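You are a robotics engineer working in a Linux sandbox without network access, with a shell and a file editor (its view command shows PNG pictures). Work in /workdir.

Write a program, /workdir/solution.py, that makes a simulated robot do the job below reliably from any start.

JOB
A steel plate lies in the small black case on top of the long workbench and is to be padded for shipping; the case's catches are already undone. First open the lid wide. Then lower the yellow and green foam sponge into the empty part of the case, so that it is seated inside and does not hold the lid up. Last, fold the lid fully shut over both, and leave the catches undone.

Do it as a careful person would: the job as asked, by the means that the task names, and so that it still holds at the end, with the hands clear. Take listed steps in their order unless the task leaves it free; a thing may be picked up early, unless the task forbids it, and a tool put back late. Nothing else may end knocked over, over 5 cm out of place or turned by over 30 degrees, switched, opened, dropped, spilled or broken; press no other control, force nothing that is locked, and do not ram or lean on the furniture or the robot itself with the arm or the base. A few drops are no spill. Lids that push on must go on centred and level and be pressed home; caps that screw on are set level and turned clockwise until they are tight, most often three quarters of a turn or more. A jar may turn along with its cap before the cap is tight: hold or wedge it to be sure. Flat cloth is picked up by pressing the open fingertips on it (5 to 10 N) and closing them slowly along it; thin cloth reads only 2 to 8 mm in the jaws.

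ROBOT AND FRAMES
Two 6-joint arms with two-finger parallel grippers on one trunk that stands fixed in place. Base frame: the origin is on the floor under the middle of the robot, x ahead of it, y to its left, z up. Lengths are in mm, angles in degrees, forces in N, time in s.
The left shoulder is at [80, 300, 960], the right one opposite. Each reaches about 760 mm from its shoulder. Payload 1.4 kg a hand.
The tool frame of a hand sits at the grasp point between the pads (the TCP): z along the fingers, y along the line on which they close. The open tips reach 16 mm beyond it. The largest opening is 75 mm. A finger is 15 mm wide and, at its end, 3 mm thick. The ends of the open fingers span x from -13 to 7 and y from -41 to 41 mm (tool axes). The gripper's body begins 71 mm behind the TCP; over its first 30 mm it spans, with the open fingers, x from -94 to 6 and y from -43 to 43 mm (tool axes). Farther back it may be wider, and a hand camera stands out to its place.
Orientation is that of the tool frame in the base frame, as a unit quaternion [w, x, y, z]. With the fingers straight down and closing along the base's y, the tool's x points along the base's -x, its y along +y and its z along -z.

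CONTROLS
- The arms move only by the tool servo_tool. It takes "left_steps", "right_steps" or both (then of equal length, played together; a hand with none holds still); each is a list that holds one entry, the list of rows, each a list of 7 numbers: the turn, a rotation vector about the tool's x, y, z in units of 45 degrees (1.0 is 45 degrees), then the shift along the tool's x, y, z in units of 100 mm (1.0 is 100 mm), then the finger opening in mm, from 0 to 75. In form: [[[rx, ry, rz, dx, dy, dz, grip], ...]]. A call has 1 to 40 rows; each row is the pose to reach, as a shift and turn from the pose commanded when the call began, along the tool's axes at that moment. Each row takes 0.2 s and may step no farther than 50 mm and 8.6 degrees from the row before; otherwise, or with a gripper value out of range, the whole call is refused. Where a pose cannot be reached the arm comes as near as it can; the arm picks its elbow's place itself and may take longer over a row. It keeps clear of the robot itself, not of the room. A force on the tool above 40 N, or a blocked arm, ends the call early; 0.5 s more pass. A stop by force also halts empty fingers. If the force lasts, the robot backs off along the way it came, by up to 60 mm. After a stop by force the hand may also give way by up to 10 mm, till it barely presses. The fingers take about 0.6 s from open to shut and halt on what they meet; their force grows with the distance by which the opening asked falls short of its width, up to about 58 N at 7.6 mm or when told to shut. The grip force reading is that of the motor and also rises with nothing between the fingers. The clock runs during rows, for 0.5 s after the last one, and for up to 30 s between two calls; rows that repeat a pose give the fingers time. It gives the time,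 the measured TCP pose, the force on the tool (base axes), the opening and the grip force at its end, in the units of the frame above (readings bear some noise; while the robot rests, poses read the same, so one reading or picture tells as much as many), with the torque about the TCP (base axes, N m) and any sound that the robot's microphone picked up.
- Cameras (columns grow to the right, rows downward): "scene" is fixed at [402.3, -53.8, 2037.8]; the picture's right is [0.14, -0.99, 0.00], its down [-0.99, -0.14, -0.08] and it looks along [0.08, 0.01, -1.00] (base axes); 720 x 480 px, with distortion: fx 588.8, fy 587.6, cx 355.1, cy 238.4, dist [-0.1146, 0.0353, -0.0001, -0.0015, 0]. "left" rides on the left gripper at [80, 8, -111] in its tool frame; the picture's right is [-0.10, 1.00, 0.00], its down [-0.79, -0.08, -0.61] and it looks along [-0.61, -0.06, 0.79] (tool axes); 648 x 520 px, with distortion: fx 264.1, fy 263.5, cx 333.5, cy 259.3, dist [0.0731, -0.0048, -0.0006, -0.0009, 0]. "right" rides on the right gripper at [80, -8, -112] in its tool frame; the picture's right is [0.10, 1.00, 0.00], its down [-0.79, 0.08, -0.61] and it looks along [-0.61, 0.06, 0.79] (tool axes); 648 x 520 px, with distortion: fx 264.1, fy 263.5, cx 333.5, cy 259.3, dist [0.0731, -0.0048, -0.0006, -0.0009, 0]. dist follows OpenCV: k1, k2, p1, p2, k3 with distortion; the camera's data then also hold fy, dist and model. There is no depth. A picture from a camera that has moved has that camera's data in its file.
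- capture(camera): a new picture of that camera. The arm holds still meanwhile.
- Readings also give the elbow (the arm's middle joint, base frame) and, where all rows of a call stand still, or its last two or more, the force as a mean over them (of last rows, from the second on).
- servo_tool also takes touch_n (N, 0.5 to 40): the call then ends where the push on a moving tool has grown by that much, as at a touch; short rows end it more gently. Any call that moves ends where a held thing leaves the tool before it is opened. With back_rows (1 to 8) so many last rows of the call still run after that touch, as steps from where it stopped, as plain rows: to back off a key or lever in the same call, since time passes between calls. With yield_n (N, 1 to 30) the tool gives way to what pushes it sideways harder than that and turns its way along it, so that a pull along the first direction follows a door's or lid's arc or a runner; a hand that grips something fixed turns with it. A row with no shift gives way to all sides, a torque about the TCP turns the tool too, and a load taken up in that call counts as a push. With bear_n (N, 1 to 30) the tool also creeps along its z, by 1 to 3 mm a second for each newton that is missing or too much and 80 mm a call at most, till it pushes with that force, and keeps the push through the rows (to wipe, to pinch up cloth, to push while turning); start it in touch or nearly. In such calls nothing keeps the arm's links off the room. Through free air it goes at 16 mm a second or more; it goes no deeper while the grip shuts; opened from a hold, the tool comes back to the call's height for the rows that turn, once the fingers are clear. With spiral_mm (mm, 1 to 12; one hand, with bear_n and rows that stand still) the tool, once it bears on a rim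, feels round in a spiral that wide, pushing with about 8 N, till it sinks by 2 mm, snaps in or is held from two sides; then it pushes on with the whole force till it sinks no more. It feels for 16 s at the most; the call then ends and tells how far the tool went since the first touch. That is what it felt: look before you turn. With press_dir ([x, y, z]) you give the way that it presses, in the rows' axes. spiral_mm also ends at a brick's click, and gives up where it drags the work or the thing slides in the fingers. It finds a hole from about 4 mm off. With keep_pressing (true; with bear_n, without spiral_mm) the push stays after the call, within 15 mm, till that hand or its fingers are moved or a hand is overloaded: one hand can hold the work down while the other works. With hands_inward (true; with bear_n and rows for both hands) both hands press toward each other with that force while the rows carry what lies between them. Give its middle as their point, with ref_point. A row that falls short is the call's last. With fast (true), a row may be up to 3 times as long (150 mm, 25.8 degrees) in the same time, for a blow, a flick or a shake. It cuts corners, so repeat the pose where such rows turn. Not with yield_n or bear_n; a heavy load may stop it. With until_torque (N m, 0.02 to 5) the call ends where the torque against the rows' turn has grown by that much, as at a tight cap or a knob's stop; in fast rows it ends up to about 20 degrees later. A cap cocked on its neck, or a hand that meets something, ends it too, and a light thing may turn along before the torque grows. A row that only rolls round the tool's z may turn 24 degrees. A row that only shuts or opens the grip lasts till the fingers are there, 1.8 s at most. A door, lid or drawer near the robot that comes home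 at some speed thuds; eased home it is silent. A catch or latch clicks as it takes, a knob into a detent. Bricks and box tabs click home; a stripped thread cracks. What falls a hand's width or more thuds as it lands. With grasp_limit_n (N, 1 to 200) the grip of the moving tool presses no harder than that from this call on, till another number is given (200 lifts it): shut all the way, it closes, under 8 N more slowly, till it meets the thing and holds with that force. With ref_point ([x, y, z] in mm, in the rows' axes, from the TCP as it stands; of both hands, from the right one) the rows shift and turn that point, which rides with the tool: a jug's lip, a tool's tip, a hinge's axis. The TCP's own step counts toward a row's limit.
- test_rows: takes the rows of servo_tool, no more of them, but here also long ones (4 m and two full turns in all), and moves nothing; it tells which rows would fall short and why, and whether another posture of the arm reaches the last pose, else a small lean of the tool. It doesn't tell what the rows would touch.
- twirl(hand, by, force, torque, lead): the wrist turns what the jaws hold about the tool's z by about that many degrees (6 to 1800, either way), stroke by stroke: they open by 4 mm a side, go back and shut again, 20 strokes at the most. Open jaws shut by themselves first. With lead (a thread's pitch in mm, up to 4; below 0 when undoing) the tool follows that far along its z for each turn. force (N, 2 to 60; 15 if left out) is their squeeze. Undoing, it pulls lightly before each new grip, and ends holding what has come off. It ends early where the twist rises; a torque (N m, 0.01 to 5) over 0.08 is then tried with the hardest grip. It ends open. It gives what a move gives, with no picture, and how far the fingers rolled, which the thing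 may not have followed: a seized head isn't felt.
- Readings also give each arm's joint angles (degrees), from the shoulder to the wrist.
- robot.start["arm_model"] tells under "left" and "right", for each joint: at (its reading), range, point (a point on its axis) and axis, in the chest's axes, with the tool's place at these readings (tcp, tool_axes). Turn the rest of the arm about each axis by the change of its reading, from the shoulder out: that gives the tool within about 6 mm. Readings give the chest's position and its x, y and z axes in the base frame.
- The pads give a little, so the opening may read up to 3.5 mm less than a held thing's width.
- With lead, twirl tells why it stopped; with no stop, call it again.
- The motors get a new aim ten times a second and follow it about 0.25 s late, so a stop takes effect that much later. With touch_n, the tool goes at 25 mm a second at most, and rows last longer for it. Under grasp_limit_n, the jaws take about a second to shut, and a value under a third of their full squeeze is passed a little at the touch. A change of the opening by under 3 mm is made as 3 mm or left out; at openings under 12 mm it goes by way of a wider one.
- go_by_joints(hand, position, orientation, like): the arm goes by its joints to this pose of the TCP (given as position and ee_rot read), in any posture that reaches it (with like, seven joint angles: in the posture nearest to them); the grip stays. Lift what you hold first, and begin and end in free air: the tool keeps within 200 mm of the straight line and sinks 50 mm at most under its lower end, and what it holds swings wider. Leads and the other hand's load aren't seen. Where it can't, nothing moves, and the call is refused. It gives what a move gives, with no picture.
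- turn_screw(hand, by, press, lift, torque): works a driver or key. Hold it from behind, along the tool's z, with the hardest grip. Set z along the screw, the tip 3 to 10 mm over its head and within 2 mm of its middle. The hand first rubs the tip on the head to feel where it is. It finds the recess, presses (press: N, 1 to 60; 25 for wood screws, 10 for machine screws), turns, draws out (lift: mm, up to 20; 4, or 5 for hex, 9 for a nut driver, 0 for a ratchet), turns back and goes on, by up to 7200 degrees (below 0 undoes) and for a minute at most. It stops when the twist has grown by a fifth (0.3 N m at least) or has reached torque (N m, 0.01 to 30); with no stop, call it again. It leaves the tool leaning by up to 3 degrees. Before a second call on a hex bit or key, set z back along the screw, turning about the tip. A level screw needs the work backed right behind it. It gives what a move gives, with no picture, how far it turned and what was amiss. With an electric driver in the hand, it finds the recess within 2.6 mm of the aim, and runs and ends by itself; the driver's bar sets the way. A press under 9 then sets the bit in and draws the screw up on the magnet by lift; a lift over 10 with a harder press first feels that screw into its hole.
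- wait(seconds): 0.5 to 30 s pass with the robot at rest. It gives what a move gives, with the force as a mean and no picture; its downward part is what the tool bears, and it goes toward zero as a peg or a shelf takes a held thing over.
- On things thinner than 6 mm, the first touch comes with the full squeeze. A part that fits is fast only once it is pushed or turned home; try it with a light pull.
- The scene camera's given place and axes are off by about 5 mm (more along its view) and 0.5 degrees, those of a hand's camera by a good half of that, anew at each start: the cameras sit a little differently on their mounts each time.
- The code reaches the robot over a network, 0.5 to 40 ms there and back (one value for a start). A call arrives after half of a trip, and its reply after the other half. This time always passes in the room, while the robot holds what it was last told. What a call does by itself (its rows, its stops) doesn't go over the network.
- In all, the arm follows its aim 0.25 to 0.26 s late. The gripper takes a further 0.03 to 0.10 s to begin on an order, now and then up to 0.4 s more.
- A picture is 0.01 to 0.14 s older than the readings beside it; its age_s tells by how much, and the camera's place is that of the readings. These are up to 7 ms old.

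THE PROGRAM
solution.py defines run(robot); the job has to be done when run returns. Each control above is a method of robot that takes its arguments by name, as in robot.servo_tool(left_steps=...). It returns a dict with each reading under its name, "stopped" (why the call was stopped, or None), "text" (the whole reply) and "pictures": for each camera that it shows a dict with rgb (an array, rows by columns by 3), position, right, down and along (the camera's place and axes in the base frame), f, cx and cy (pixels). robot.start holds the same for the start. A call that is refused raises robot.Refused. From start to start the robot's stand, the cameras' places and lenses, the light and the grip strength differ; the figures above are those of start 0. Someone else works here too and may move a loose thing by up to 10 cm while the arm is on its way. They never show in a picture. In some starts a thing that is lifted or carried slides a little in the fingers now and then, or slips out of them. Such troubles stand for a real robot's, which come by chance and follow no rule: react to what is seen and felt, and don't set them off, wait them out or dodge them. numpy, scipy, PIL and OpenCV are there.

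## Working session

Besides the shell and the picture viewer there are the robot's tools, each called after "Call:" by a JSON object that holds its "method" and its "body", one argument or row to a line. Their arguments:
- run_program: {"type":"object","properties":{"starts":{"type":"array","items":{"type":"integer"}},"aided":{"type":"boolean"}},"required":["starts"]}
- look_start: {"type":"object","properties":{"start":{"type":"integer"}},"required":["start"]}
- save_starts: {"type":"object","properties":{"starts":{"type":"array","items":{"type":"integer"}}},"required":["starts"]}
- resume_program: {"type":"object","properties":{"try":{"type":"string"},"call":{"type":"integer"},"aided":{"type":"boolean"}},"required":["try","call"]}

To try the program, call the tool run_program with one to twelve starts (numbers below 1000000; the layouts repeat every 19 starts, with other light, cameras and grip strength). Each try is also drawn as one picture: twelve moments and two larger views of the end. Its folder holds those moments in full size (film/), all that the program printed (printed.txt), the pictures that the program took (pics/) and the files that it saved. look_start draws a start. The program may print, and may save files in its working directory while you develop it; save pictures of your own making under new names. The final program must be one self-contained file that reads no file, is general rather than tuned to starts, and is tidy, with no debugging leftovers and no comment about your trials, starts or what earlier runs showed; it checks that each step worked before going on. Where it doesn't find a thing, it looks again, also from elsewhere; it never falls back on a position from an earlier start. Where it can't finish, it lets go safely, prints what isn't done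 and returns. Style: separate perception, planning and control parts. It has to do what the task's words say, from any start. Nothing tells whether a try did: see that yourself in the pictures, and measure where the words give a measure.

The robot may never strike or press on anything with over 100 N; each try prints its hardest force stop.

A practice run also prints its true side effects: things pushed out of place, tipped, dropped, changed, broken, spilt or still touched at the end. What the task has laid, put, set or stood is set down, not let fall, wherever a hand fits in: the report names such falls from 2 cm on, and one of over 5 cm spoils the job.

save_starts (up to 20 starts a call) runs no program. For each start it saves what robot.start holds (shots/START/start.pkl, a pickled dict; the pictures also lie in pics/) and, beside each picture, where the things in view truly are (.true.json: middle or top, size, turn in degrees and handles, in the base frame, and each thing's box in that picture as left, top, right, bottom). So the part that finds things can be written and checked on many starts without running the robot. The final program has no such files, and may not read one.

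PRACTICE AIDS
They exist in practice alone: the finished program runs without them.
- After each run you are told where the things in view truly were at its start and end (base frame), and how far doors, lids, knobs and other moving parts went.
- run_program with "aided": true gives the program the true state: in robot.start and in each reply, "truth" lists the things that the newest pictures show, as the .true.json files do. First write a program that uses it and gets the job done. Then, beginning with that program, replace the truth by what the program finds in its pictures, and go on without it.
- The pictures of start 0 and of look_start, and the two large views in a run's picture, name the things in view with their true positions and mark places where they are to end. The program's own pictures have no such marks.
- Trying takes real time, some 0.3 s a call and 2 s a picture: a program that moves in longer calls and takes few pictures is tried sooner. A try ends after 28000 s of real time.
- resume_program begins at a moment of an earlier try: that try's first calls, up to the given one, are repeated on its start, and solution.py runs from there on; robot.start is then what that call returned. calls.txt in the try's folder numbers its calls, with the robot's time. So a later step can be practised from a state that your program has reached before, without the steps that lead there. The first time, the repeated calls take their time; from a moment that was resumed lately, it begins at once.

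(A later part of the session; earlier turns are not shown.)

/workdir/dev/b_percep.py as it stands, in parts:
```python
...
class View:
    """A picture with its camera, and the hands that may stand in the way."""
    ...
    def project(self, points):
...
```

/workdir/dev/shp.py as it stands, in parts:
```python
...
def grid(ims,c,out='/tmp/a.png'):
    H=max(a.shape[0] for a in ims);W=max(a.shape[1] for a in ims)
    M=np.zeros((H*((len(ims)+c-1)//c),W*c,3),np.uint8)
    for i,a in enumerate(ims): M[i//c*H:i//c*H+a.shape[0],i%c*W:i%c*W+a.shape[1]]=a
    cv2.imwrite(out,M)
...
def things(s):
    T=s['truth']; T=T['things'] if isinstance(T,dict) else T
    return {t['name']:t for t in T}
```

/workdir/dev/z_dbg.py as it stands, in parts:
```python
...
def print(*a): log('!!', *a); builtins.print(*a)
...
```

Call:
{"method": "run_program", "body": {
  "starts": [0,1,2,3,4,5,6,7],
  "aided": true
}}

```text
start 0: the program ran to its end; ended at 136 s after 76 calls; force stops 0; side effects: none; picture: runs/023_start0/film.png
truly, at the start (base frame, mm): small socket case lid middle [580.0, -70.0, 969.0], turned to -0.0 degrees (shut 0.0, open 105.0); sponge middle [470.0, 140.0, 936.0]; oily rag middle [518.0, 280.0, 924.0], its own corners [[613.0, 382.0, 923.0], [417.0, 376.0, 925.0], [422.0, 179.0, 924.0], [619.0, 182.0, 923.0]], 100% lying open; small socket case right catch middle [428.0, 4.0, 953.0], turned to 80.0 degrees (shut 0.0, open 80.0); bench mat middle [492.0, -601.0, 920.0], its own corners [[624.0, -347.0, 923.0], [376.0, -347.0, 903.0], [377.0, -847.0, 892.0], [617.0, -848.0, 923.0]], 96% lying open; small socket case middle [571.0, -53.0, 939.0], turned -152.0 degrees; small socket case left catch middle [603.0, 97.0, 953.0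], turned to 80.0 degrees (shut 0.0, open 80.0); steel plate middle [641.0, -38.0, 931.0], turned -62.0 degrees; nailer case left catch middle [546.0, -181.0, 540.0], turned to -0.0 degrees (shut 0.0, open 80.0); nailer case right catch middle [546.0, -459.0, 540.0], turned to -0.0 degrees (shut 0.0, open 80.0)
truly, at the end (base frame, mm): small socket case lid middle [650.0, -202.0, 1061.0], turned to 105.0 degrees (shut 0.0, open 105.0); sponge middle [491.0, 71.0, 955.0]; small socket case top [580.0, -70.0, 925.0], turned -152.0 degrees; oily rag middle [518.0, 280.0, 924.0], its own corners [[613.0, 382.0, 923.0], [417.0, 376.0, 925.0], [422.0, 179.0, 924.0], [619.0, 182.0, 923.0]], 100% lying open; bench mat middle [492.0, -601.0, 920.0], its own corners [[624.0, -347.0, 923.0], [376.0, -347.0, 903.0], [377.0, -847.0, 892.0], [617.0, -848.0, 923.0]], 96% lying open; small socket case right catch middle [428.0, 4.0, 953.0], turned to 80.0 degrees (shut 0.0, open 80.0); small socket case left catch middle [603.0, 97.0, 953.0], turned to 80.0 degrees (shut 0.0, open 80.0)
truly, parts that move: small socket case lid turns from 0 (shut) to 105 (open) degrees: -0 at the start, -0 to 105 on the way, 105 at the end; small socket case right catch turns from 0 (shut) to 80 (open) degrees: 80 at the start, 80 to 80 on the way, 80 at the end; small socket case left catch turns from 0 (shut) to 80 (open) degrees: 80 at the start, 80 to 80 on the way, 80 at the end; nailer case left catch turns from 0 (shut) to 80 (open) degrees: -0 at the start, -0 to -0 on the way, -0 at the end; nailer case right catch turns from 0 (shut) to 80 (open) degrees: -0 at the start, -0 to -0 on the way, -0 at the end; palm sander switch turns from 0 (shut) to 50 (open) degrees: -0 at the start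, -0 to -0 on the way, -0 at the end
Starting the step over: staged drop.
Starting the step over: the sponge is no longer where it was.
Starting the step over: the sponge is no longer where it was.
Starting the step over: the sponge is no longer where it was.

start 1: the program ran to its end; ended at 147 s after 76 calls; force stops 0; side effects: none; picture: runs/023_start1/film.png
truly, at the start (base frame, mm): small socket case lid middle [580.0, -120.0, 969.0], turned to -0.0 degrees (shut 0.0, open 105.0); sponge middle [470.0, 90.0, 936.0]; oily rag middle [518.0, 230.0, 924.0], its own corners [[613.0, 332.0, 923.0], [417.0, 326.0, 925.0], [422.0, 129.0, 924.0], [619.0, 132.0, 923.0]], 100% lying open; small socket case right catch middle [428.0, -46.0, 953.0], turned to 80.0 degrees (shut 0.0, open 80.0); small socket case middle [571.0, -103.0, 939.0], turned -152.0 degrees; small socket case left catch middle [603.0, 47.0, 953.0], turned to 80.0 degrees (shut 0.0, open 80.0); bench mat middle [492.0, -651.0, 920.0], its own corners [[624.0, -397.0, 923.0], [376.0, -397.0, 903.0], [377.0, -897.0, 892.0], [617.0, -898.0, 923.0]], 96% lying open; steel plate middle [641.0, -88.0, 931.0], turned -62.0 degrees; nailer case left catch middle [546.0, -231.0, 540.0], turned to -0.0 degrees (shut 0.0, open 80.0)
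truly, at the end (base frame, mm): small socket case lid middle [650.0, -252.0, 1061.0], turned to 105.0 degrees (shut 0.0, open 105.0); sponge middle [478.0, 28.0, 952.0]; small socket case top [580.0, -120.0, 925.0], turned -152.0 degrees; oily rag middle [518.0, 230.0, 924.0], its own corners [[613.0, 332.0, 923.0], [417.0, 326.0, 925.0], [422.0, 129.0, 924.0], [619.0, 132.0, 923.0]], 100% lying open; bench mat middle [492.0, -651.0, 920.0], its own corners [[624.0, -397.0, 923.0], [376.0, -397.0, 903.0], [377.0, -897.0, 892.0], [617.0, -898.0, 923.0]], 96% lying open; small socket case right catch middle [428.0, -46.0, 953.0], turned to 80.0 degrees (shut 0.0, open 80.0); small socket case middle [571.0, -103.0, 939.0], turned -152.0 degrees
truly, parts that move: small socket case lid turns from 0 (shut) to 105 (open) degrees: -0 at the start, -0 to 105 on the way, 105 at the end; small socket case right catch turns from 0 (shut) to 80 (open) degrees: 80 at the start, 80 to 80 on the way, 80 at the end; small socket case left catch turns from 0 (shut) to 80 (open) degrees: 80 at the start, 80 to 80 on the way, 80 at the end; nailer case left catch turns from 0 (shut) to 80 (open) degrees: -0 at the start, -0 to -0 on the way, -0 at the end; palm sander switch turns from 0 (shut) to 50 (open) degrees: -0 at the start, -0 to -0 on the way, -0 at the end; sander pad turns from 0 (shut) to 360 (open) degrees: 0 at the start, 0 to 0 on the way, 0 at the end
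Starting the step over: staged drop.
Starting the step over: the sponge is no longer where it was.
Starting the step over: the sponge is no longer where it was.
Starting the step over: the sponge is no longer where it was.

start 2: the program ran to its end; ended at 237 s after 88 calls; force stops 0; side effects: none; picture: runs/023_start2/film.png
truly, at the start (base frame, mm): small socket case lid middle [530.0, -20.0, 969.0], turned to -0.0 degrees (shut 0.0, open 105.0); sponge middle [420.0, 190.0, 936.0]; oily rag middle [468.0, 330.0, 924.0], its own corners [[563.0, 432.0, 923.0], [367.0, 426.0, 925.0], [372.0, 229.0, 924.0], [569.0, 232.0, 923.0]], 100% lying open; bench mat middle [442.0, -551.0, 920.0], its own corners [[574.0, -297.0, 923.0], [326.0, -297.0, 903.0], [327.0, -797.0, 892.0], [567.0, -798.0, 923.0]], 96% lying open; small socket case right catch middle [378.0, 54.0, 953.0], turned to 80.0 degrees (shut 0.0, open 80.0); small socket case left catch middle [553.0, 147.0, 953.0], turned to 80.0 degrees (shut 0.0, open 80.0); small socket case middle [521.0, -3.0, 939.0], turned -152.0 degrees; paper cut list middle [710.0, 360.0, 920.0], its own corners [[787.0, 519.0, 920.0], [575.0, 474.0, 920.0], [633.0, 201.0, 920.0], [845.0, 246.0, 920.0]], 100% lying open
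truly, at the end (base frame, mm): small socket case lid middle [600.0, -152.0, 1061.0], turned to 105.0 degrees (shut 0.0, open 105.0); sponge middle [443.0, 108.0, 960.0]; small socket case top [530.0, -20.0, 925.0], turned -152.0 degrees; oily rag middle [468.0, 330.0, 924.0], its own corners [[563.0, 432.0, 923.0], [367.0, 426.0, 925.0], [372.0, 229.0, 924.0], [569.0, 232.0, 923.0]], 100% lying open; bench mat middle [442.0, -551.0, 920.0], its own corners [[574.0, -297.0, 923.0], [326.0, -297.0, 903.0], [327.0, -797.0, 892.0], [567.0, -798.0, 923.0]], 96% lying open; small socket case right catch middle [378.0, 54.0, 953.0], turned to 80.0 degrees (shut 0.0, open 80.0); small socket case left catch middle [553.0, 147.0, 953.0], turned to 80.0 degrees (shut 0.0, open 80.0); palm sander switch middle [520.0, 764.0, 1022.0], turned to -0.0 degrees (shut 0.0, open 50.0)
truly, parts that move: small socket case lid turns from 0 (shut) to 105 (open) degrees: -0 at the start, -0 to 105 on the way, 105 at the end; small socket case right catch turns from 0 (shut) to 80 (open) degrees: 80 at the start, 80 to 80 on the way, 80 at the end; small socket case left catch turns from 0 (shut) to 80 (open) degrees: 80 at the start, 80 to 80 on the way, 80 at the end; palm sander switch turns from 0 (shut) to 50 (open) degrees: -0 at the start, -0 to -0 on the way, -0 at the end
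Starting the step over: staged drop.
Starting the step over: the case, the plate or the sponge is not to be seen.
Starting the step over: the sponge is no longer where it was.
Starting the step over: the case, the plate or the sponge is not to be seen.

start 3: the program ran to its end; ended at 143 s after 77 calls; force stops 0; side effects: none; picture: runs/023_start3/film.png
truly, at the start (base frame, mm): small socket case lid middle [580.0, -70.0, 969.0], turned to -0.0 degrees (shut 0.0, open 105.0); sponge middle [470.0, 140.0, 936.0]; oily rag middle [518.0, 280.0, 924.0], its own corners [[613.0, 382.0, 923.0], [417.0, 376.0, 925.0], [422.0, 179.0, 924.0], [619.0, 182.0, 923.0]], 100% lying open; small socket case right catch middle [428.0, 4.0, 953.0], turned to 80.0 degrees (shut 0.0, open 80.0); bench mat middle [492.0, -601.0, 920.0], its own corners [[624.0, -347.0, 923.0], [376.0, -347.0, 903.0], [377.0, -847.0, 892.0], [617.0, -848.0, 923.0]], 96% lying open; small socket case middle [571.0, -53.0, 939.0], turned -152.0 degrees; small socket case left catch middle [603.0, 97.0, 953.0], turned to 80.0 degrees (shut 0.0, open 80.0); steel plate middle [641.0, -38.0, 931.0], turned -62.0 degrees; nailer case left catch middle [546.0, -181.0, 540.0], turned to -0.0 degrees (shut 0.0, open 80.0); nailer case right catch middle [546.0, -459.0, 540.0], turned to -0.0 degrees (shut 0.0, open 80.0)
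truly, at the end (base frame, mm): small socket case lid middle [650.0, -202.0, 1061.0], turned to 105.0 degrees (shut 0.0, open 105.0); sponge middle [496.0, 71.0, 956.0]; small socket case top [580.0, -70.0, 925.0], turned -152.0 degrees; oily rag middle [518.0, 280.0, 924.0], its own corners [[613.0, 382.0, 923.0], [417.0, 376.0, 925.0], [422.0, 179.0, 924.0], [619.0, 182.0, 923.0]], 100% lying open; bench mat middle [492.0, -601.0, 920.0], its own corners [[624.0, -347.0, 923.0], [376.0, -347.0, 903.0], [377.0, -847.0, 892.0], [617.0, -848.0, 923.0]], 96% lying open; small socket case right catch middle [428.0, 4.0, 953.0], turned to 80.0 degrees (shut 0.0, open 80.0); palm sander switch middle [570.0, 714.0, 1022.0], turned to -0.0 degrees (shut 0.0, open 50.0); small socket case left catch middle [603.0, 97.0, 953.0], turned to 80.0 degrees (shut 0.0, open 80.0)
truly, parts that move: small socket case lid turns from 0 (shut) to 105 (open) degrees: -0 at the start, -0 to 105 on the way, 105 at the end; small socket case right catch turns from 0 (shut) to 80 (open) degrees: 80 at the start, 80 to 80 on the way, 80 at the end; small socket case left catch turns from 0 (shut) to 80 (open) degrees: 80 at the start, 80 to 80 on the way, 80 at the end; nailer case left catch turns from 0 (shut) to 80 (open) degrees: -0 at the start, -0 to -0 on the way, -0 at the end; nailer case right catch turns from 0 (shut) to 80 (open) degrees: -0 at the start, -0 to -0 on the way, -0 at the end; palm sander switch turns from 0 (shut) to 50 (open) degrees: -0 at the start, -0 to -0 on the way, -0 at the end
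Starting the step over: staged drop.
Starting the step over: the sponge is no longer where it was.
Starting the step over: the sponge is no longer where it was.
Starting the step over: the sponge is no longer where it was.

start 4: the program ran to its end; ended at 185 s after 79 calls; force stops 1, the hardest at 40 N; side effects: none; picture: runs/023_start4/film.png
truly, at the start (base frame, mm): small socket case lid middle [580.0, -120.0, 969.0], turned to -0.0 degrees (shut 0.0, open 105.0); sponge middle [470.0, 90.0, 936.0]; oily rag middle [518.0, 230.0, 924.0], its own corners [[613.0, 332.0, 923.0], [417.0, 326.0, 925.0], [422.0, 129.0, 924.0], [619.0, 132.0, 923.0]], 100% lying open; small socket case right catch middle [428.0, -46.0, 953.0], turned to 80.0 degrees (shut 0.0, open 80.0); small socket case middle [571.0, -103.0, 939.0], turned -152.0 degrees; small socket case left catch middle [603.0, 47.0, 953.0], turned to 80.0 degrees (shut 0.0, open 80.0); bench mat middle [492.0, -651.0, 920.0], its own corners [[624.0, -397.0, 923.0], [376.0, -397.0, 903.0], [377.0, -897.0, 892.0], [617.0, -898.0, 923.0]], 96% lying open; steel plate middle [641.0, -88.0, 931.0], turned -62.0 degrees; nailer case left catch middle [546.0, -231.0, 540.0], turned to -0.0 degrees (shut 0.0, open 80.0)
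truly, at the end (base frame, mm): small socket case lid middle [650.0, -252.0, 1061.0], turned to 105.0 degrees (shut 0.0, open 105.0); sponge middle [527.0, -58.0, 962.0]; small socket case top [580.0, -120.0, 925.0], turned -152.0 degrees; oily rag middle [518.0, 230.0, 924.0], its own corners [[613.0, 332.0, 923.0], [417.0, 326.0, 925.0], [422.0, 129.0, 924.0], [619.0, 132.0, 923.0]], 100% lying open; bench mat middle [492.0, -651.0, 920.0], its own corners [[624.0, -397.0, 923.0], [376.0, -397.0, 903.0], [377.0, -897.0, 892.0], [617.0, -898.0, 923.0]], 96% lying open; small socket case right catch middle [428.0, -46.0, 953.0], turned to 80.0 degrees (shut 0.0, open 80.0); small socket case middle [571.0, -103.0, 939.0], turned -152.0 degrees
truly, parts that move: small socket case lid turns from 0 (shut) to 105 (open) degrees: -0 at the start, -0 to 105 on the way, 105 at the end; small socket case right catch turns from 0 (shut) to 80 (open) degrees: 80 at the start, 80 to 80 on the way, 80 at the end; small socket case left catch turns from 0 (shut) to 80 (open) degrees: 80 at the start, 80 to 80 on the way, 80 at the end; nailer case left catch turns from 0 (shut) to 80 (open) degrees: -0 at the start, -0 to -0 on the way, -0 at the end; palm sander switch turns from 0 (shut) to 50 (open) degrees: -0 at the start, -0 to -0 on the way, -0 at the end; sander pad turns from 0 (shut) to 360 (open) degrees: 0 at the start, 0 to 0 on the way, 0 at the end
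Starting the step over: staged drop.
Starting the step over: the sponge lies where the hand can't take it.
Starting the step over: the sponge is no longer where it was.
Starting the step over: the sponge is no longer where it was.

start 5: the program ran to its end; ended at 149 s after 90 calls; force stops 0; side effects: none; picture: runs/023_start5/film.png
truly, at the start (base frame, mm): small socket case lid middle [530.0, -20.0, 969.0], turned to -0.0 degrees (shut 0.0, open 105.0); sponge middle [420.0, 190.0, 936.0]; oily rag middle [468.0, 330.0, 924.0], its own corners [[563.0, 432.0, 923.0], [367.0, 426.0, 925.0], [372.0, 229.0, 924.0], [569.0, 232.0, 923.0]], 100% lying open; bench mat middle [442.0, -551.0, 920.0], its own corners [[574.0, -297.0, 923.0], [326.0, -297.0, 903.0], [327.0, -797.0, 892.0], [567.0, -798.0, 923.0]], 96% lying open; small socket case right catch middle [378.0, 54.0, 953.0], turned to 80.0 degrees (shut 0.0, open 80.0); small socket case left catch middle [553.0, 147.0, 953.0], turned to 80.0 degrees (shut 0.0, open 80.0); small socket case middle [521.0, -3.0, 939.0], turned -152.0 degrees; steel plate middle [591.0, 12.0, 931.0], turned -62.0 degrees; paper cut list middle [710.0, 360.0, 920.0], its own corners [[787.0, 519.0, 920.0], [575.0, 474.0, 920.0], [633.0, 201.0, 920.0], [845.0, 246.0, 920.0]], 100% lying open
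truly, at the end (base frame, mm): small socket case lid middle [600.0, -152.0, 1061.0], turned to 105.0 degrees (shut 0.0, open 105.0); sponge middle [459.0, -23.0, 941.0]; small socket case top [530.0, -20.0, 925.0], turned -152.0 degrees; oily rag middle [468.0, 330.0, 924.0], its own corners [[563.0, 432.0, 923.0], [367.0, 426.0, 925.0], [372.0, 229.0, 924.0], [569.0, 232.0, 923.0]], 100% lying open; bench mat middle [442.0, -551.0, 920.0], its own corners [[574.0, -297.0, 923.0], [326.0, -297.0, 903.0], [327.0, -797.0, 892.0], [567.0, -798.0, 923.0]], 96% lying open; small socket case right catch middle [378.0, 54.0, 953.0], turned to 80.0 degrees (shut 0.0, open 80.0); small socket case left catch middle [553.0, 147.0, 953.0], turned to 80.0 degrees (shut 0.0, open 80.0)
truly, parts that move: small socket case lid turns from 0 (shut) to 105 (open) degrees: -0 at the start, -0 to 105 on the way, 105 at the end; small socket case right catch turns from 0 (shut) to 80 (open) degrees: 80 at the start, 80 to 80 on the way, 80 at the end; small socket case left catch turns from 0 (shut) to 80 (open) degrees: 80 at the start, 80 to 80 on the way, 80 at the end; palm sander switch turns from 0 (shut) to 50 (open) degrees: -0 at the start, -0 to -0 on the way, -0 at the end
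Starting the step over: the left hand was stopped: stopped in row 15 (left hand): the held thing left the tool; the commanded pose is now the measured one.

start 6: the program ran to its end; ended at 170 s after 76 calls; force stops 0; side effects: none; picture: runs/023_start6/film.png
truly, at the start (base frame, mm): small socket case lid middle [580.0, -70.0, 969.0], turned to -0.0 degrees (shut 0.0, open 105.0); sponge middle [470.0, 140.0, 936.0]; oily rag middle [518.0, 280.0, 924.0], its own corners [[613.0, 382.0, 923.0], [417.0, 376.0, 925.0], [422.0, 179.0, 924.0], [619.0, 182.0, 923.0]], 100% lying open; small socket case right catch middle [428.0, 4.0, 953.0], turned to 80.0 degrees (shut 0.0, open 80.0); bench mat middle [492.0, -601.0, 920.0], its own corners [[624.0, -347.0, 923.0], [376.0, -347.0, 903.0], [377.0, -847.0, 892.0], [617.0, -848.0, 923.0]], 96% lying open; small socket case middle [571.0, -53.0, 939.0], turned -152.0 degrees; small socket case left catch middle [603.0, 97.0, 953.0], turned to 80.0 degrees (shut 0.0, open 80.0); nailer case left catch middle [546.0, -181.0, 540.0], turned to -0.0 degrees (shut 0.0, open 80.0); nailer case right catch middle [546.0, -459.0, 540.0], turned to -0.0 degrees (shut 0.0, open 80.0)
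truly, at the end (base frame, mm): small socket case lid middle [650.0, -202.0, 1061.0], turned to 105.0 degrees (shut 0.0, open 105.0); sponge middle [486.0, 76.0, 953.0]; small socket case top [580.0, -70.0, 925.0], turned -152.0 degrees; oily rag middle [518.0, 280.0, 924.0], its own corners [[613.0, 382.0, 923.0], [417.0, 376.0, 925.0], [422.0, 179.0, 924.0], [619.0, 182.0, 923.0]], 100% lying open; bench mat middle [492.0, -601.0, 920.0], its own corners [[624.0, -347.0, 923.0], [376.0, -347.0, 903.0], [377.0, -847.0, 892.0], [617.0, -848.0, 923.0]], 96% lying open; small socket case right catch middle [428.0, 4.0, 953.0], turned to 80.0 degrees (shut 0.0, open 80.0)
truly, parts that move: small socket case lid turns from 0 (shut) to 105 (open) degrees: -0 at the start, -0 to 105 on the way, 105 at the end; small socket case right catch turns from 0 (shut) to 80 (open) degrees: 80 at the start, 80 to 80 on the way, 80 at the end; small socket case left catch turns from 0 (shut) to 80 (open) degrees: 80 at the start, 80 to 80 on the way, 80 at the end; nailer case left catch turns from 0 (shut) to 80 (open) degrees: -0 at the start, -0 to -0 on the way, -0 at the end; nailer case right catch turns from 0 (shut) to 80 (open) degrees: -0 at the start, -0 to -0 on the way, -0 at the end; palm sander switch turns from 0 (shut) to 50 (open) degrees: -0 at the start, -0 to -0 on the way, -0 at the end
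Starting the step over: staged drop.
Starting the step over: the sponge is no longer where it was.
Starting the step over: the sponge is no longer where it was.
Starting the step over: the sponge is no longer where it was.

start 7: the program ran to its end; ended at 146 s after 77 calls; force stops 0; side effects: none; picture: runs/023_start7/film.png
truly, at the start (base frame, mm): small socket case lid middle [580.0, -120.0, 969.0], turned to -0.0 degrees (shut 0.0, open 105.0); sponge middle [470.0, 90.0, 936.0]; oily rag middle [518.0, 230.0, 924.0], its own corners [[613.0, 332.0, 923.0], [417.0, 326.0, 925.0], [422.0, 129.0, 924.0], [619.0, 132.0, 923.0]], 100% lying open; small socket case right catch middle [428.0, -46.0, 953.0], turned to 80.0 degrees (shut 0.0, open 80.0); small socket case middle [571.0, -103.0, 939.0], turned -152.0 degrees; bench mat middle [492.0, -651.0, 920.0], its own corners [[624.0, -397.0, 923.0], [376.0, -397.0, 903.0], [377.0, -897.0, 892.0], [617.0, -898.0, 923.0]], 96% lying open; small socket case left catch middle [603.0, 47.0, 953.0], turned to 80.0 degrees (shut 0.0, open 80.0); nailer case left catch middle [546.0, -231.0, 540.0], turned to -0.0 degrees (shut 0.0, open 80.0)
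truly, at the end (base frame, mm): small socket case lid middle [650.0, -252.0, 1061.0], turned to 105.0 degrees (shut 0.0, open 105.0); sponge middle [479.0, 34.0, 951.0]; small socket case top [580.0, -120.0, 925.0], turned -152.0 degrees; oily rag middle [518.0, 230.0, 924.0], its own corners [[613.0, 332.0, 923.0], [417.0, 326.0, 925.0], [422.0, 129.0, 924.0], [619.0, 132.0, 923.0]], 100% lying open; bench mat middle [492.0, -651.0, 920.0], its own corners [[624.0, -397.0, 923.0], [376.0, -397.0, 903.0], [377.0, -897.0, 892.0], [617.0, -898.0, 923.0]], 96% lying open; small socket case right catch middle [428.0, -46.0, 953.0], turned to 80.0 degrees (shut 0.0, open 80.0); palm sander switch middle [570.0, 664.0, 1022.0], turned to -0.0 degrees (shut 0.0, open 50.0); small socket case middle [571.0, -103.0, 939.0], turned -152.0 degrees; palm sander middle [540.0, 746.0, 998.0], turned 20.0 degrees; sander pad middle [551.0, 721.0, 930.0], turned to 0.0 degrees (shut 0.0, open 360.0)
truly, parts that move: small socket case lid turns from 0 (shut) to 105 (open) degrees: -0 at the start, -0 to 105 on the way, 105 at the end; small socket case right catch turns from 0 (shut) to 80 (open) degrees: 80 at the start, 80 to 80 on the way, 80 at the end; small socket case left catch turns from 0 (shut) to 80 (open) degrees: 80 at the start, 80 to 80 on the way, 80 at the end; nailer case left catch turns from 0 (shut) to 80 (open) degrees: -0 at the start, -0 to -0 on the way, -0 at the end; palm sander switch turns from 0 (shut) to 50 (open) degrees: -0 at the start, -0 to -0 on the way, -0 at the end; sander pad turns from 0 (shut) to 360 (open) degrees: 0 at the start, 0 to 0 on the way, 0 at the end
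Starting the step over: staged drop.
Starting the step over: the sponge is no longer where it was.
Starting the step over: the sponge is no longer where it was.
Starting the step over: the sponge is no longer where it was.
```

```bash
cd /workdir; for n in 0 1 2 3 4 6 7; do echo -n "$n $(grep STAGED runs/023_start$n/log.txt) "; grep -oE 'sp=[^ ]+' runs/023_start$n/log.txt | tail -1; done; echo; grep -v fit_sponge runs/023_start5/log.txt | grep -B7 -A9 'STOPPED' | sed 's/ case=.*//; s/lid=105//' | cut -c1-130; echo;  grep -v fit_sponge runs/023_start4/log.txt | grep -A26 'STAGED' | sed 's/ case=.*//; s/lid=105//' | cut -c1-150
```

```text
0 !! STAGED DROP at y 276 sp=[491,71,955],y39,p-4,r-10
1 !! STAGED DROP at y 289 sp=[478,28,952],y28,p1,r-6
2 !! STAGED DROP at y 241 sp=[443,108,960],y45,p-9,r-15
3 !! STAGED DROP at y 247 sp=[496,71,956],y51,p-10,r-9
4 !! STAGED DROP at y 205 sp=[527,-58,962],y17,p-6,r12
6 !! STAGED DROP at y 267 sp=[486,76,953],y38,p-2,r-7
7 !! STAGED DROP at y 295 sp=[479,34,951],y27,p2,r-4

    track_case [ 2.  -6.8 -3.1] [ 1.9  3.4 -0.2] ang 105.0 m 0.92 tcp [-22.1 362.7  49.7]
#51 t83.0 l [405 186 995] e[-2  2 -1] 0.4 g39.0/5.9 el111  sp=[416,167,992],y35,p-6,r-2
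#52 t86.4 l [462  78 988] e[-3  3 -1] 0.4 g39.0/6.0 el94  sp=[472,58,983],y37,p-0,r-6
#53 t87.9 l [462  79 987] e[-3  3 -1] 0.5 g75.0/0.0 el94  sp=[475,46,967],y25,p-1,r6
#53 t87.9 l [462  79 987] e[-3  3 -1] 0.5 g75.0/0.0 el94  sp=[475,46,967],y25,p-1,r6
!! STAGED DROP at y 194
#54 t93.0 l [464  78 990] e[-1  3  1] 0.2 g28.5/6.4 el93  sp=[475,43,967],y24,p-6,r7
!! STOPPED stopped in row 15 (left hand): the held thing left the tool; the commanded pose is now the measured one
#55 t96.5 l [403 192 999] e[0 0 0] 0.0 g0.0/0.0 el107  sp=[450,157,950],y56,p7,r-11
#56 t97.8 l [403 192 999] e[0 0 0] 0.2 g75.0/0.1 el107  sp=[448,156,949],y54,p-7,r1
!! Starting the step over: the left hand was stopped: stopped in row 15 (left hand): the held thing left the tool; the commanded p
#57 t99.7 l [ 368  191 1043] e[ 0  0 -5] 0.7 g75.0/0.3 el101  sp=[448,156,949],y54,p-7,r1
#58 t102.2 l [ 269  401 1015] e[-1  1  0] 0.6 g75.0/0.1 el107  sp=[448,156,949],y54,p-7,r1
#59 t104.1 r [ 366 -304 1119] e[5 0 1] 0.7 g58.0/0.1 el146  sp=[448,156,949],y54,p-7,r1
#60 t107.6 r [ 272 -400 1014] e[ 2  0 -1] 0.8 g75.0/0.1 el107  sp=[448,156,949],y54,p-7,r1
    find_case [587.7 -98.8 950.7] 28.3 ang 105 m 0.91
    is_seated False [  8.7 313.4 -16.9]

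!! STAGED DROP at y 205
#59 t105.5 l [ 501  -33 1042] e[-1  1  2] 0.3 g0.2/0.0 el78  sp=[527,-58,962],y17,p-6,r12
#60 t106.9 l [ 502  -33 1042] e[0 1 2] 0.3 g74.9/0.0 el78  sp=[527,-58,962],y17,p-6,r12
!! Starting the step over: staged drop.
#61 t108.8 l [ 481    9 1067] e[ 3 -2 -3] 0.2 g74.9/0.0 el83  sp=[527,-58,962],y17,p-6,r12
#62 t113.0 l [ 271  398 1015] e[ 1 -2  0] 0.7 g74.9/0.0 el106  sp=[527,-58,962],y17,p-6,r12
#63 t114.7 r [ 427 -404 1136] e[ 3 -1  0] 0.4 g58.0/0.0 el120  sp=[527,-58,962],y17,p-6,r12
#64 t117.8 r [ 271 -401 1018] e[ 1 -1  3] 0.8 g75.1/0.1 el106  sp=[527,-58,962],y17,p-6,r12
    find_case [ 634.1 -220.4  958.3] 28.0 ang 105 m 0.89
    is_seated False [-17.9 188.4 -16.9]
    plan_transfer grip [-20.    0.   11.5] tilt 44 bed [-68. 143. -17.] -72
#66 t123.5 l [ 508   17 1022] e[ 0  3 -1] 0.6 g74.9/0.0 el49  sp=[527,-58,962],y17,p-6,r12
    plan_transfer None
!! Starting the step over: the sponge lies where the hand can't take it.
#68 t126.7 l [ 498   53 1059] e[ 2 -1 -7] 0.6 g74.9/0.0 el42  sp=[527,-58,962],y17,p-6,r12
#69 t130.6 l [ 273  399 1014] e[ 3 -1 -1] 0.6 g74.9/0.1 el106  sp=[527,-58,962],y17,p-6,r12
    find_case [ 634.  -220.1  958.7] 28.0 ang 105 m 0.88
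    is_seated False [-18.3 188.1 -16.9]
    plan_transfer grip [-20.    0.   11.5] tilt 44 bed [-68. 143. -17.] -72
#71 t136.7 l [ 508   16 1022] e[1 2 0] 0.7 g74.9/0.1 el48  sp=[527,-58,962],y17,p-6,r12
!! Starting the step over: the sponge is no longer where it was.
#73 t139.1 l [ 498   53 1062] e[ 1 -2 -4] 0.7 g74.9/0.1 el40  sp=[527,-58,962],y17,p-6,r12
#74 t143.1 l [ 274  400 1015] e[4 1 0] 0.4 g74.9/0.1 el106  sp=[527,-58,962],y17,p-6,r12
    find_case [ 634.1 -220.1  958.8] 28.0 ang 105 m 0.85
    is_seated False [-18.4 188.4 -16.9]
    plan_transfer grip [-20.    0.   11.5] tilt 40 bed [-68. 143. -17.] -72
#76 t177.5 l [ 509   16 1028] e[2 1 6] 1.4 g74.9/0.1 el37  sp=[527,-58,962],y17,p-6,r12
```

```bash
cd /workdir; grep -v fit_sponge runs/023_start4/log.txt | tail -8 | sed 's/ case=.*//; s/lid=105//' | cut -c1-190; cat > dev/w6.py <<'EOF'
exec(open('/workdir/dev/shp.py').read())
import sys
ims=[]
for n in (0,1,2,3,4,7):
    d=f'runs/023_start{n}'
    s=pickle.load(open(sorted(glob.glob(d+'/snap*_scene.pkl'))[-1],'rb')); v=View(s['pictures']['scene'])
    T=things(s); c=v.project(np.array(T['sponge']['centre'],float)).astype(int)
    if n==0: print({k:x for k,x in T['sponge'].items()})
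    a=cv2.resize(v.rgb[max(c[1]-65,0):c[1]+65,c[0]-65:c[0]+65,::-1],(300,300),interpolation=cv2.INTER_CUBIC)
    s=pickle.load(open(sorted(glob.glob(d+'/snap*_left.pkl'))[-1],'rb'))
    b=s['pictures']['left']['rgb'][0:330,170:500,::-1]
    ims.append(np.vstack([a,cv2.resize(b,(300,300))]))
grid(ims,6)
EOF
python3 dev/w6.py
```

```text
    find_case [ 634.1 -220.1  958.8] 28.0 ang 105 m 0.85
    is_seated False [-18.4 188.4 -16.9]
    plan_transfer grip [-20.    0.   11.5] tilt 40 bed [-68. 143. -17.] -72
#76 t177.5 l [ 509   16 1028] e[2 1 6] 1.4 g74.9/0.1 el37  sp=[527,-58,962],y17,p-6,r12
!! Starting the step over: the sponge is no longer where it was.
!! STOPPED stopped in row 7 (left hand): the force on the tool passed its limit at 40 N (the readings are from after the stop); the commanded pose is now the measured one
#78 t180.2 l [ 537   31 1056] e[0 0 0] 0.0 g74.9/0.1 el28  sp=[527,-58,962],y17,p-6,r12
#79 t184.6 l [ 278  401 1021] e[8 1 6] 3.8 g74.9/0.1 el106  sp=[527,-58,962],y17,p-6,r12
{'name': 'sponge', 'centre': [491.0, 71.0, 955.0], 'corners': [[496.0, 16.0, 965.0], [543.0, 53.0, 961.0], [485.0, 125.0, 945.0], [439.0, 88.0, 949.0]], 'top_z': 990.0}
```

View /tmp/a.png

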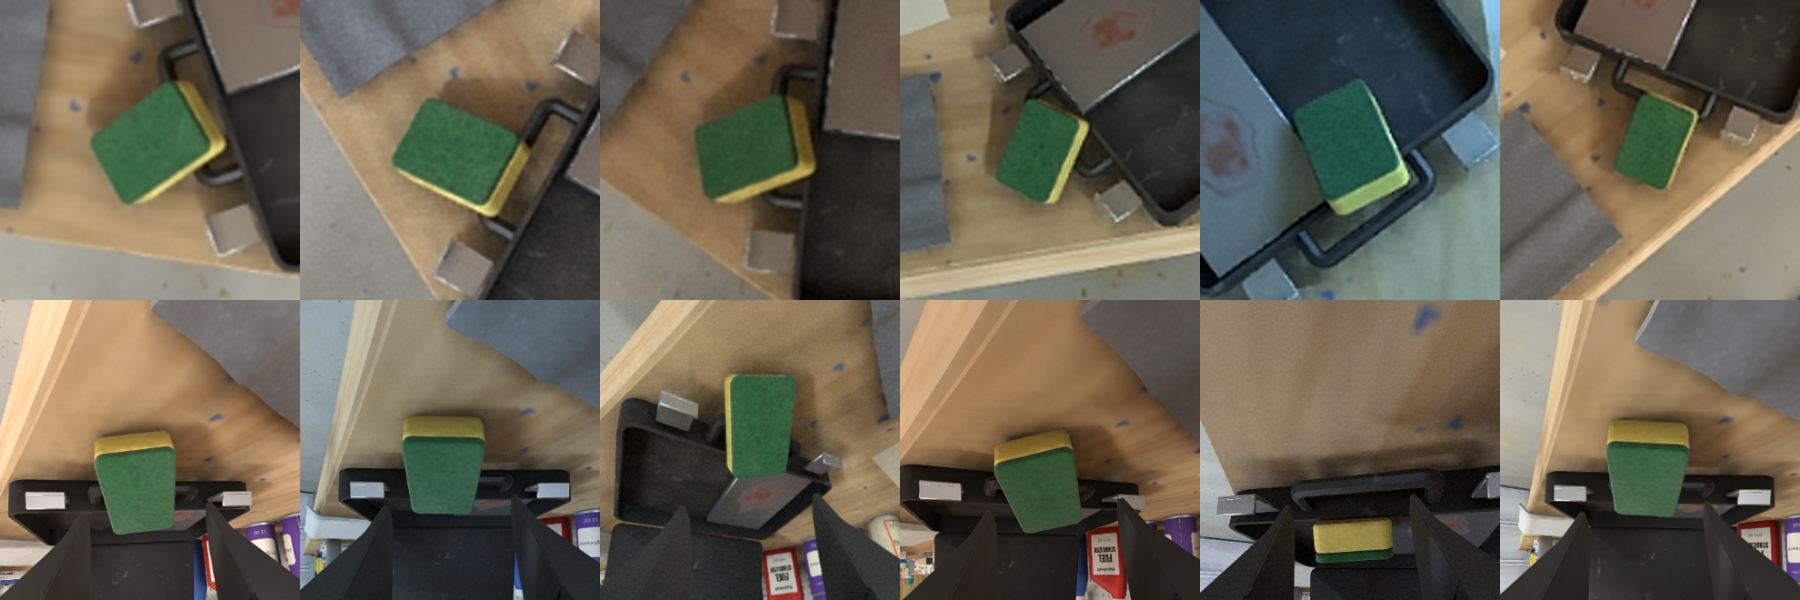

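```bash
cd /workdir; ls dev; wc -l dev/[a-e]_*.py; cat dev/mkd.sh; cat dev/a_geom.py dev/b_shapes.py
```

```text
a_geom.py
b_percep.py
b_shapes.py
c_chain.py
c_plan.py
d_ctrl.py
e1.py
e10.py
e11.py
e2.py
e3.py
e4.py
e5.py
e6.py
e7.py
e8.py
e9.py
e_job.py
lib0.py
lib1.py
lib2.py
mk.sh
mkd.sh
mont.py
ov.py
p.sh
per0.py
shp.py
sum.sh
t1.py
t10.py
t11.py
t12.py
t13.py
t14.py
t15.py
t16.py
t2.py
t3.py
t4.py
t5.py
t6.py
t7.py
t8.py
t9.py
u1.py
u10.py
u11.py
u12.py
u2.py
u3.py
u4.py
u5.py
u6.py
u7.py
u8.py
u9.py
v1
v2
w1.py
w2.py
w3.py
w4.py
w5.py
w6.py
x1.py
y_drop.py
z_dbg.py
   66 dev/a_geom.py
  329 dev/b_percep.py
   96 dev/b_shapes.py
   54 dev/c_chain.py
   69 dev/c_plan.py
  133 dev/d_ctrl.py
  243 dev/e_job.py
  990 total
#!/bin/bash
cd /workdir/dev; ./mk.sh a_geom.py b_shapes.py b_percep.py c_plan.py c_chain.py d_ctrl.py e_job.py "$@"
"""Opens the small case, beds the sponge in its empty part and shuts the lid again.

Lengths are in mm, angles in degrees, forces in N. Poses are 4 x 4 matrices.
The case's frame lies in the middle of its hinge: x along the hinge, y toward the handle, z up.
"""
from collections import namedtuple
from contextlib import suppress
from itertools import cycle, product

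import cv2
import numpy as np
from scipy.spatial import ConvexHull
from scipy.spatial.transform import Rotation

# ======================================================================================
# Geometry
# ======================================================================================

X, Y, Z = np.eye(3)
inverse = np.linalg.inv
norm = np.linalg.norm


def unit(vector):
    return np.asarray(vector, float) / norm(vector)


def frame(axes=np.eye(3), origin=(0, 0, 0)):
    pose = np.eye(4)
    pose[:3, :3], pose[:3, 3] = axes, origin
    return pose


def shift(x, y, z):
    return frame(origin=(x, y, z))


def turn(axis, degrees):
    return frame(cv2.Rodrigues(np.asarray(axis, float) * np.radians(degrees))[0])


def turn_vector(pose):
    return np.degrees(Rotation.from_matrix(pose[:3, :3]).as_rotvec())


def apply(pose, points):
    return np.asarray(points, float) @ pose[:3, :3].T + pose[:3, 3]


def blend(start, end, share):
    """The pose that lies this share of the way from start to end."""
    step = inverse(start) @ end
    return start @ shift(*share * step[:3, 3]) @ turn(turn_vector(step), share)


def raised(pose, height):
    return shift(0, 0, height) @ pose


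def heading(direction):
    return np.degrees(np.arctan2(direction[1], direction[0]))


def aim(azimuth, tilt, roll=0.0):
    """Fingers that lean from straight down by tilt toward azimuth, rolled about their own axis."""
    return turn(Z, azimuth) @ turn(Y, 180 - tilt) @ turn(Z, roll)


class Solid:
    """A convex body, given by its corners."""

    def __init__(self, corners):
        self.corners = np.array(corners, float)
        hull = ConvexHull(self.corners)
        self.planes = hull.equations
        self.edges = np.array([(face, other, *np.delete(hull.simplices[face], i))
                               for face, others in enumerate(hull.neighbors)
                               for i, other in enumerate(others) if face < other])

    def outline(self, pose, eye, pitch):
        """Points along the silhouette seen from eye, pitch radians apart, and the outward direction at each."""
        eye = apply(inverse(pose), eye)
        facing = self.planes[:, :3] @ eye + self.planes[:, 3] > 0
        rim = self.edges[facing[self.edges[:, 0]] != facing[self.edges[:, 1]]]
        points, normals = [np.zeros((0, 3))], [np.zeros((0, 3))]
        for a, b in zip(self.corners[rim[:, 2]], self.corners[rim[:, 3]]):
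            count = int(norm(unit(a - eye) - unit(b - eye)) / pitch + 0.6)
            if count:
                normal = unit(np.cross(a - eye, b - eye))
                share = (np.arange(count) + 0.5) / count
                share = share * norm(a - eye) / (share * norm(a - eye) + (1 - share) * norm(b - eye))
                points.append(a + share[:, None] * (b - a))
                normals.append(np.tile(normal * np.sign(normal @ (a - self.corners.mean(0))), (count, 1)))
        return apply(pose, np.vstack(points)), np.vstack(normals) @ pose[:3, :3].T

    def covers(self, pose, eye, points, margin=0.0):
        """For each point, whether the line of sight to it passes through this body."""
        eye = apply(inverse(pose), eye)
        slope = (apply(inverse(pose), points) - eye) @ self.planes[:, :3].T
        cut = (margin - self.planes[:, :3] @ eye - self.planes[:, 3]) / np.where(abs(slope) < 1e-9, 1e-9, slope)
        return np.where(slope < 0, cut, 0).max(1) < np.where(slope >= 0, cut, 1e9).min(1)

    def gap(self, pose, points):
        """About how far the nearest of the points stays off this body; below 0 if one is inside."""
        return (apply(inverse(pose), points) @ self.planes[:, :3].T + self.planes[:, 3]).max(1).min()

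    def wires(self):
        """Points along the edges."""
        return np.linspace(self.corners[self.edges[:, 2]], self.corners[self.edges[:, 3]], 6).reshape(-1, 3)


def box(xs, ys, zs):
    return Solid([(x, y, z) for x in xs for y in ys for z in zs])


def slab(xs, ys, radius, profile):
    """A plate with rounded corners; profile lists the inset and the height of its layers."""
    middles = [(xs[1] - radius, ys[1] - radius), (xs[0] + radius, ys[1] - radius),
               (xs[0] + radius, ys[0] + radius), (xs[1] - radius, ys[0] + radius)]
    return Solid([(x + (radius - inset) * np.cos(angle), y + (radius - inset) * np.sin(angle), height)
                  for quarter, (x, y) in enumerate(middles)
                  for angle in np.radians(90 * quarter + np.linspace(0, 90, 4))
                  for inset, height in profile])


# ======================================================================================
# The things and the hand
# ======================================================================================

HALF_WIDTH, DEPTH = 150.0, 220.0  # of the case
LID_THICKNESS, BASE_HEIGHT, INNER_HEIGHT = 22.0, 38.0, 33.0
LID_WIDE_OPEN = 105.0
RIM_HEIGHT = 958.0  # over the floor, on a workbench; the pictures refine it
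LID = slab((-HALF_WIDTH, HALF_WIDTH), (0.5, DEPTH - 0.5), 14.5,
           [(8, 2.3), (2.3, 4.6), (0, 10.3), (0, 13.5), (2.6, 19.9), (9, 22.5)])
BASE = slab((-HALF_WIDTH, HALF_WIDTH), (1, DEPTH - 1), 19.5, [(3, -BASE_HEIGHT), (0, 3 - BASE_HEIGHT), (0, 0)])
HANDLE = Solid([(x, 247.5 + 5.8 * np.cos(angle), -15 + 7.8 * np.sin(angle))
                for x in (-50, 50) for angle in np.radians(np.arange(0, 360, 45))])
FITTINGS = ([box((x - 9, x + 9), (219, 256), (-22, -7)) for x in (-56, 56)]  # the handle's bends
            + [box((x - 20, x + 20), (219, 262), (-12, 14)) for x in (-99, 99)])  # the undone catches
HINGE = box((-138, 138), (4, 14), (-8, 4))  # in the lid's frame
WALL, PLATE_THICKNESS = 5.0, 12.0
WALLS = ([box((x, x + WALL), (0, DEPTH), (-BASE_HEIGHT, 0)) for x in (-HALF_WIDTH, HALF_WIDTH - WALL)]
         + [box((-HALF_WIDTH, HALF_WIDTH), (y, y + WALL), (-BASE_HEIGHT, 0)) for y in (0, DEPTH - WALL)])

SPONGE_HALF = np.array([46.5, 31.5, 16.0])
SPONGE = slab((-46.5, 46.5), (-31.5, 31.5), 7, [(2, -16), (0, -14), (0, 16.5)])

FULL_OPENING, TIP_REACH = 75.0, 16.0
FINGER_SECTIONS = [(16, -4.7, 2.8), (10, -11.2, 3.0), (-8, -24.4, 6.8), (-45, -47.5, 21.4)]  # z, least x, thickness
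FINGER_HALVES = [Solid([(x, y, z) for z, back, thickness in sections for x in (back, 5.7) for y in (0, thickness)])
                 for sections in (FINGER_SECTIONS[:3], FINGER_SECTIONS[2:])]
FINGER_ROOT = box((-70, 9), (-1, 35), (-70, -43))
HAND_BODY = [box((-95, 6), (-70, 70), (-110, -66)), box((-85, 0), (-40, 40), (-200, -100))]
HAND_CAMERA = box((0, 95), (-10, 26), (-127, -96))


def hand_parts(pose, opening):
    """The ends of the fingers, and the rest of the hand."""
    sides = [pose @ np.diag([1, side, 1, 1]) @ shift(0, opening / 2, 0) for side in (-1, 1)]
    return ([(half, side) for side in sides for half in FINGER_HALVES],
            [(FINGER_ROOT, side) for side in sides] + [(part, pose) for part in HAND_BODY])
```

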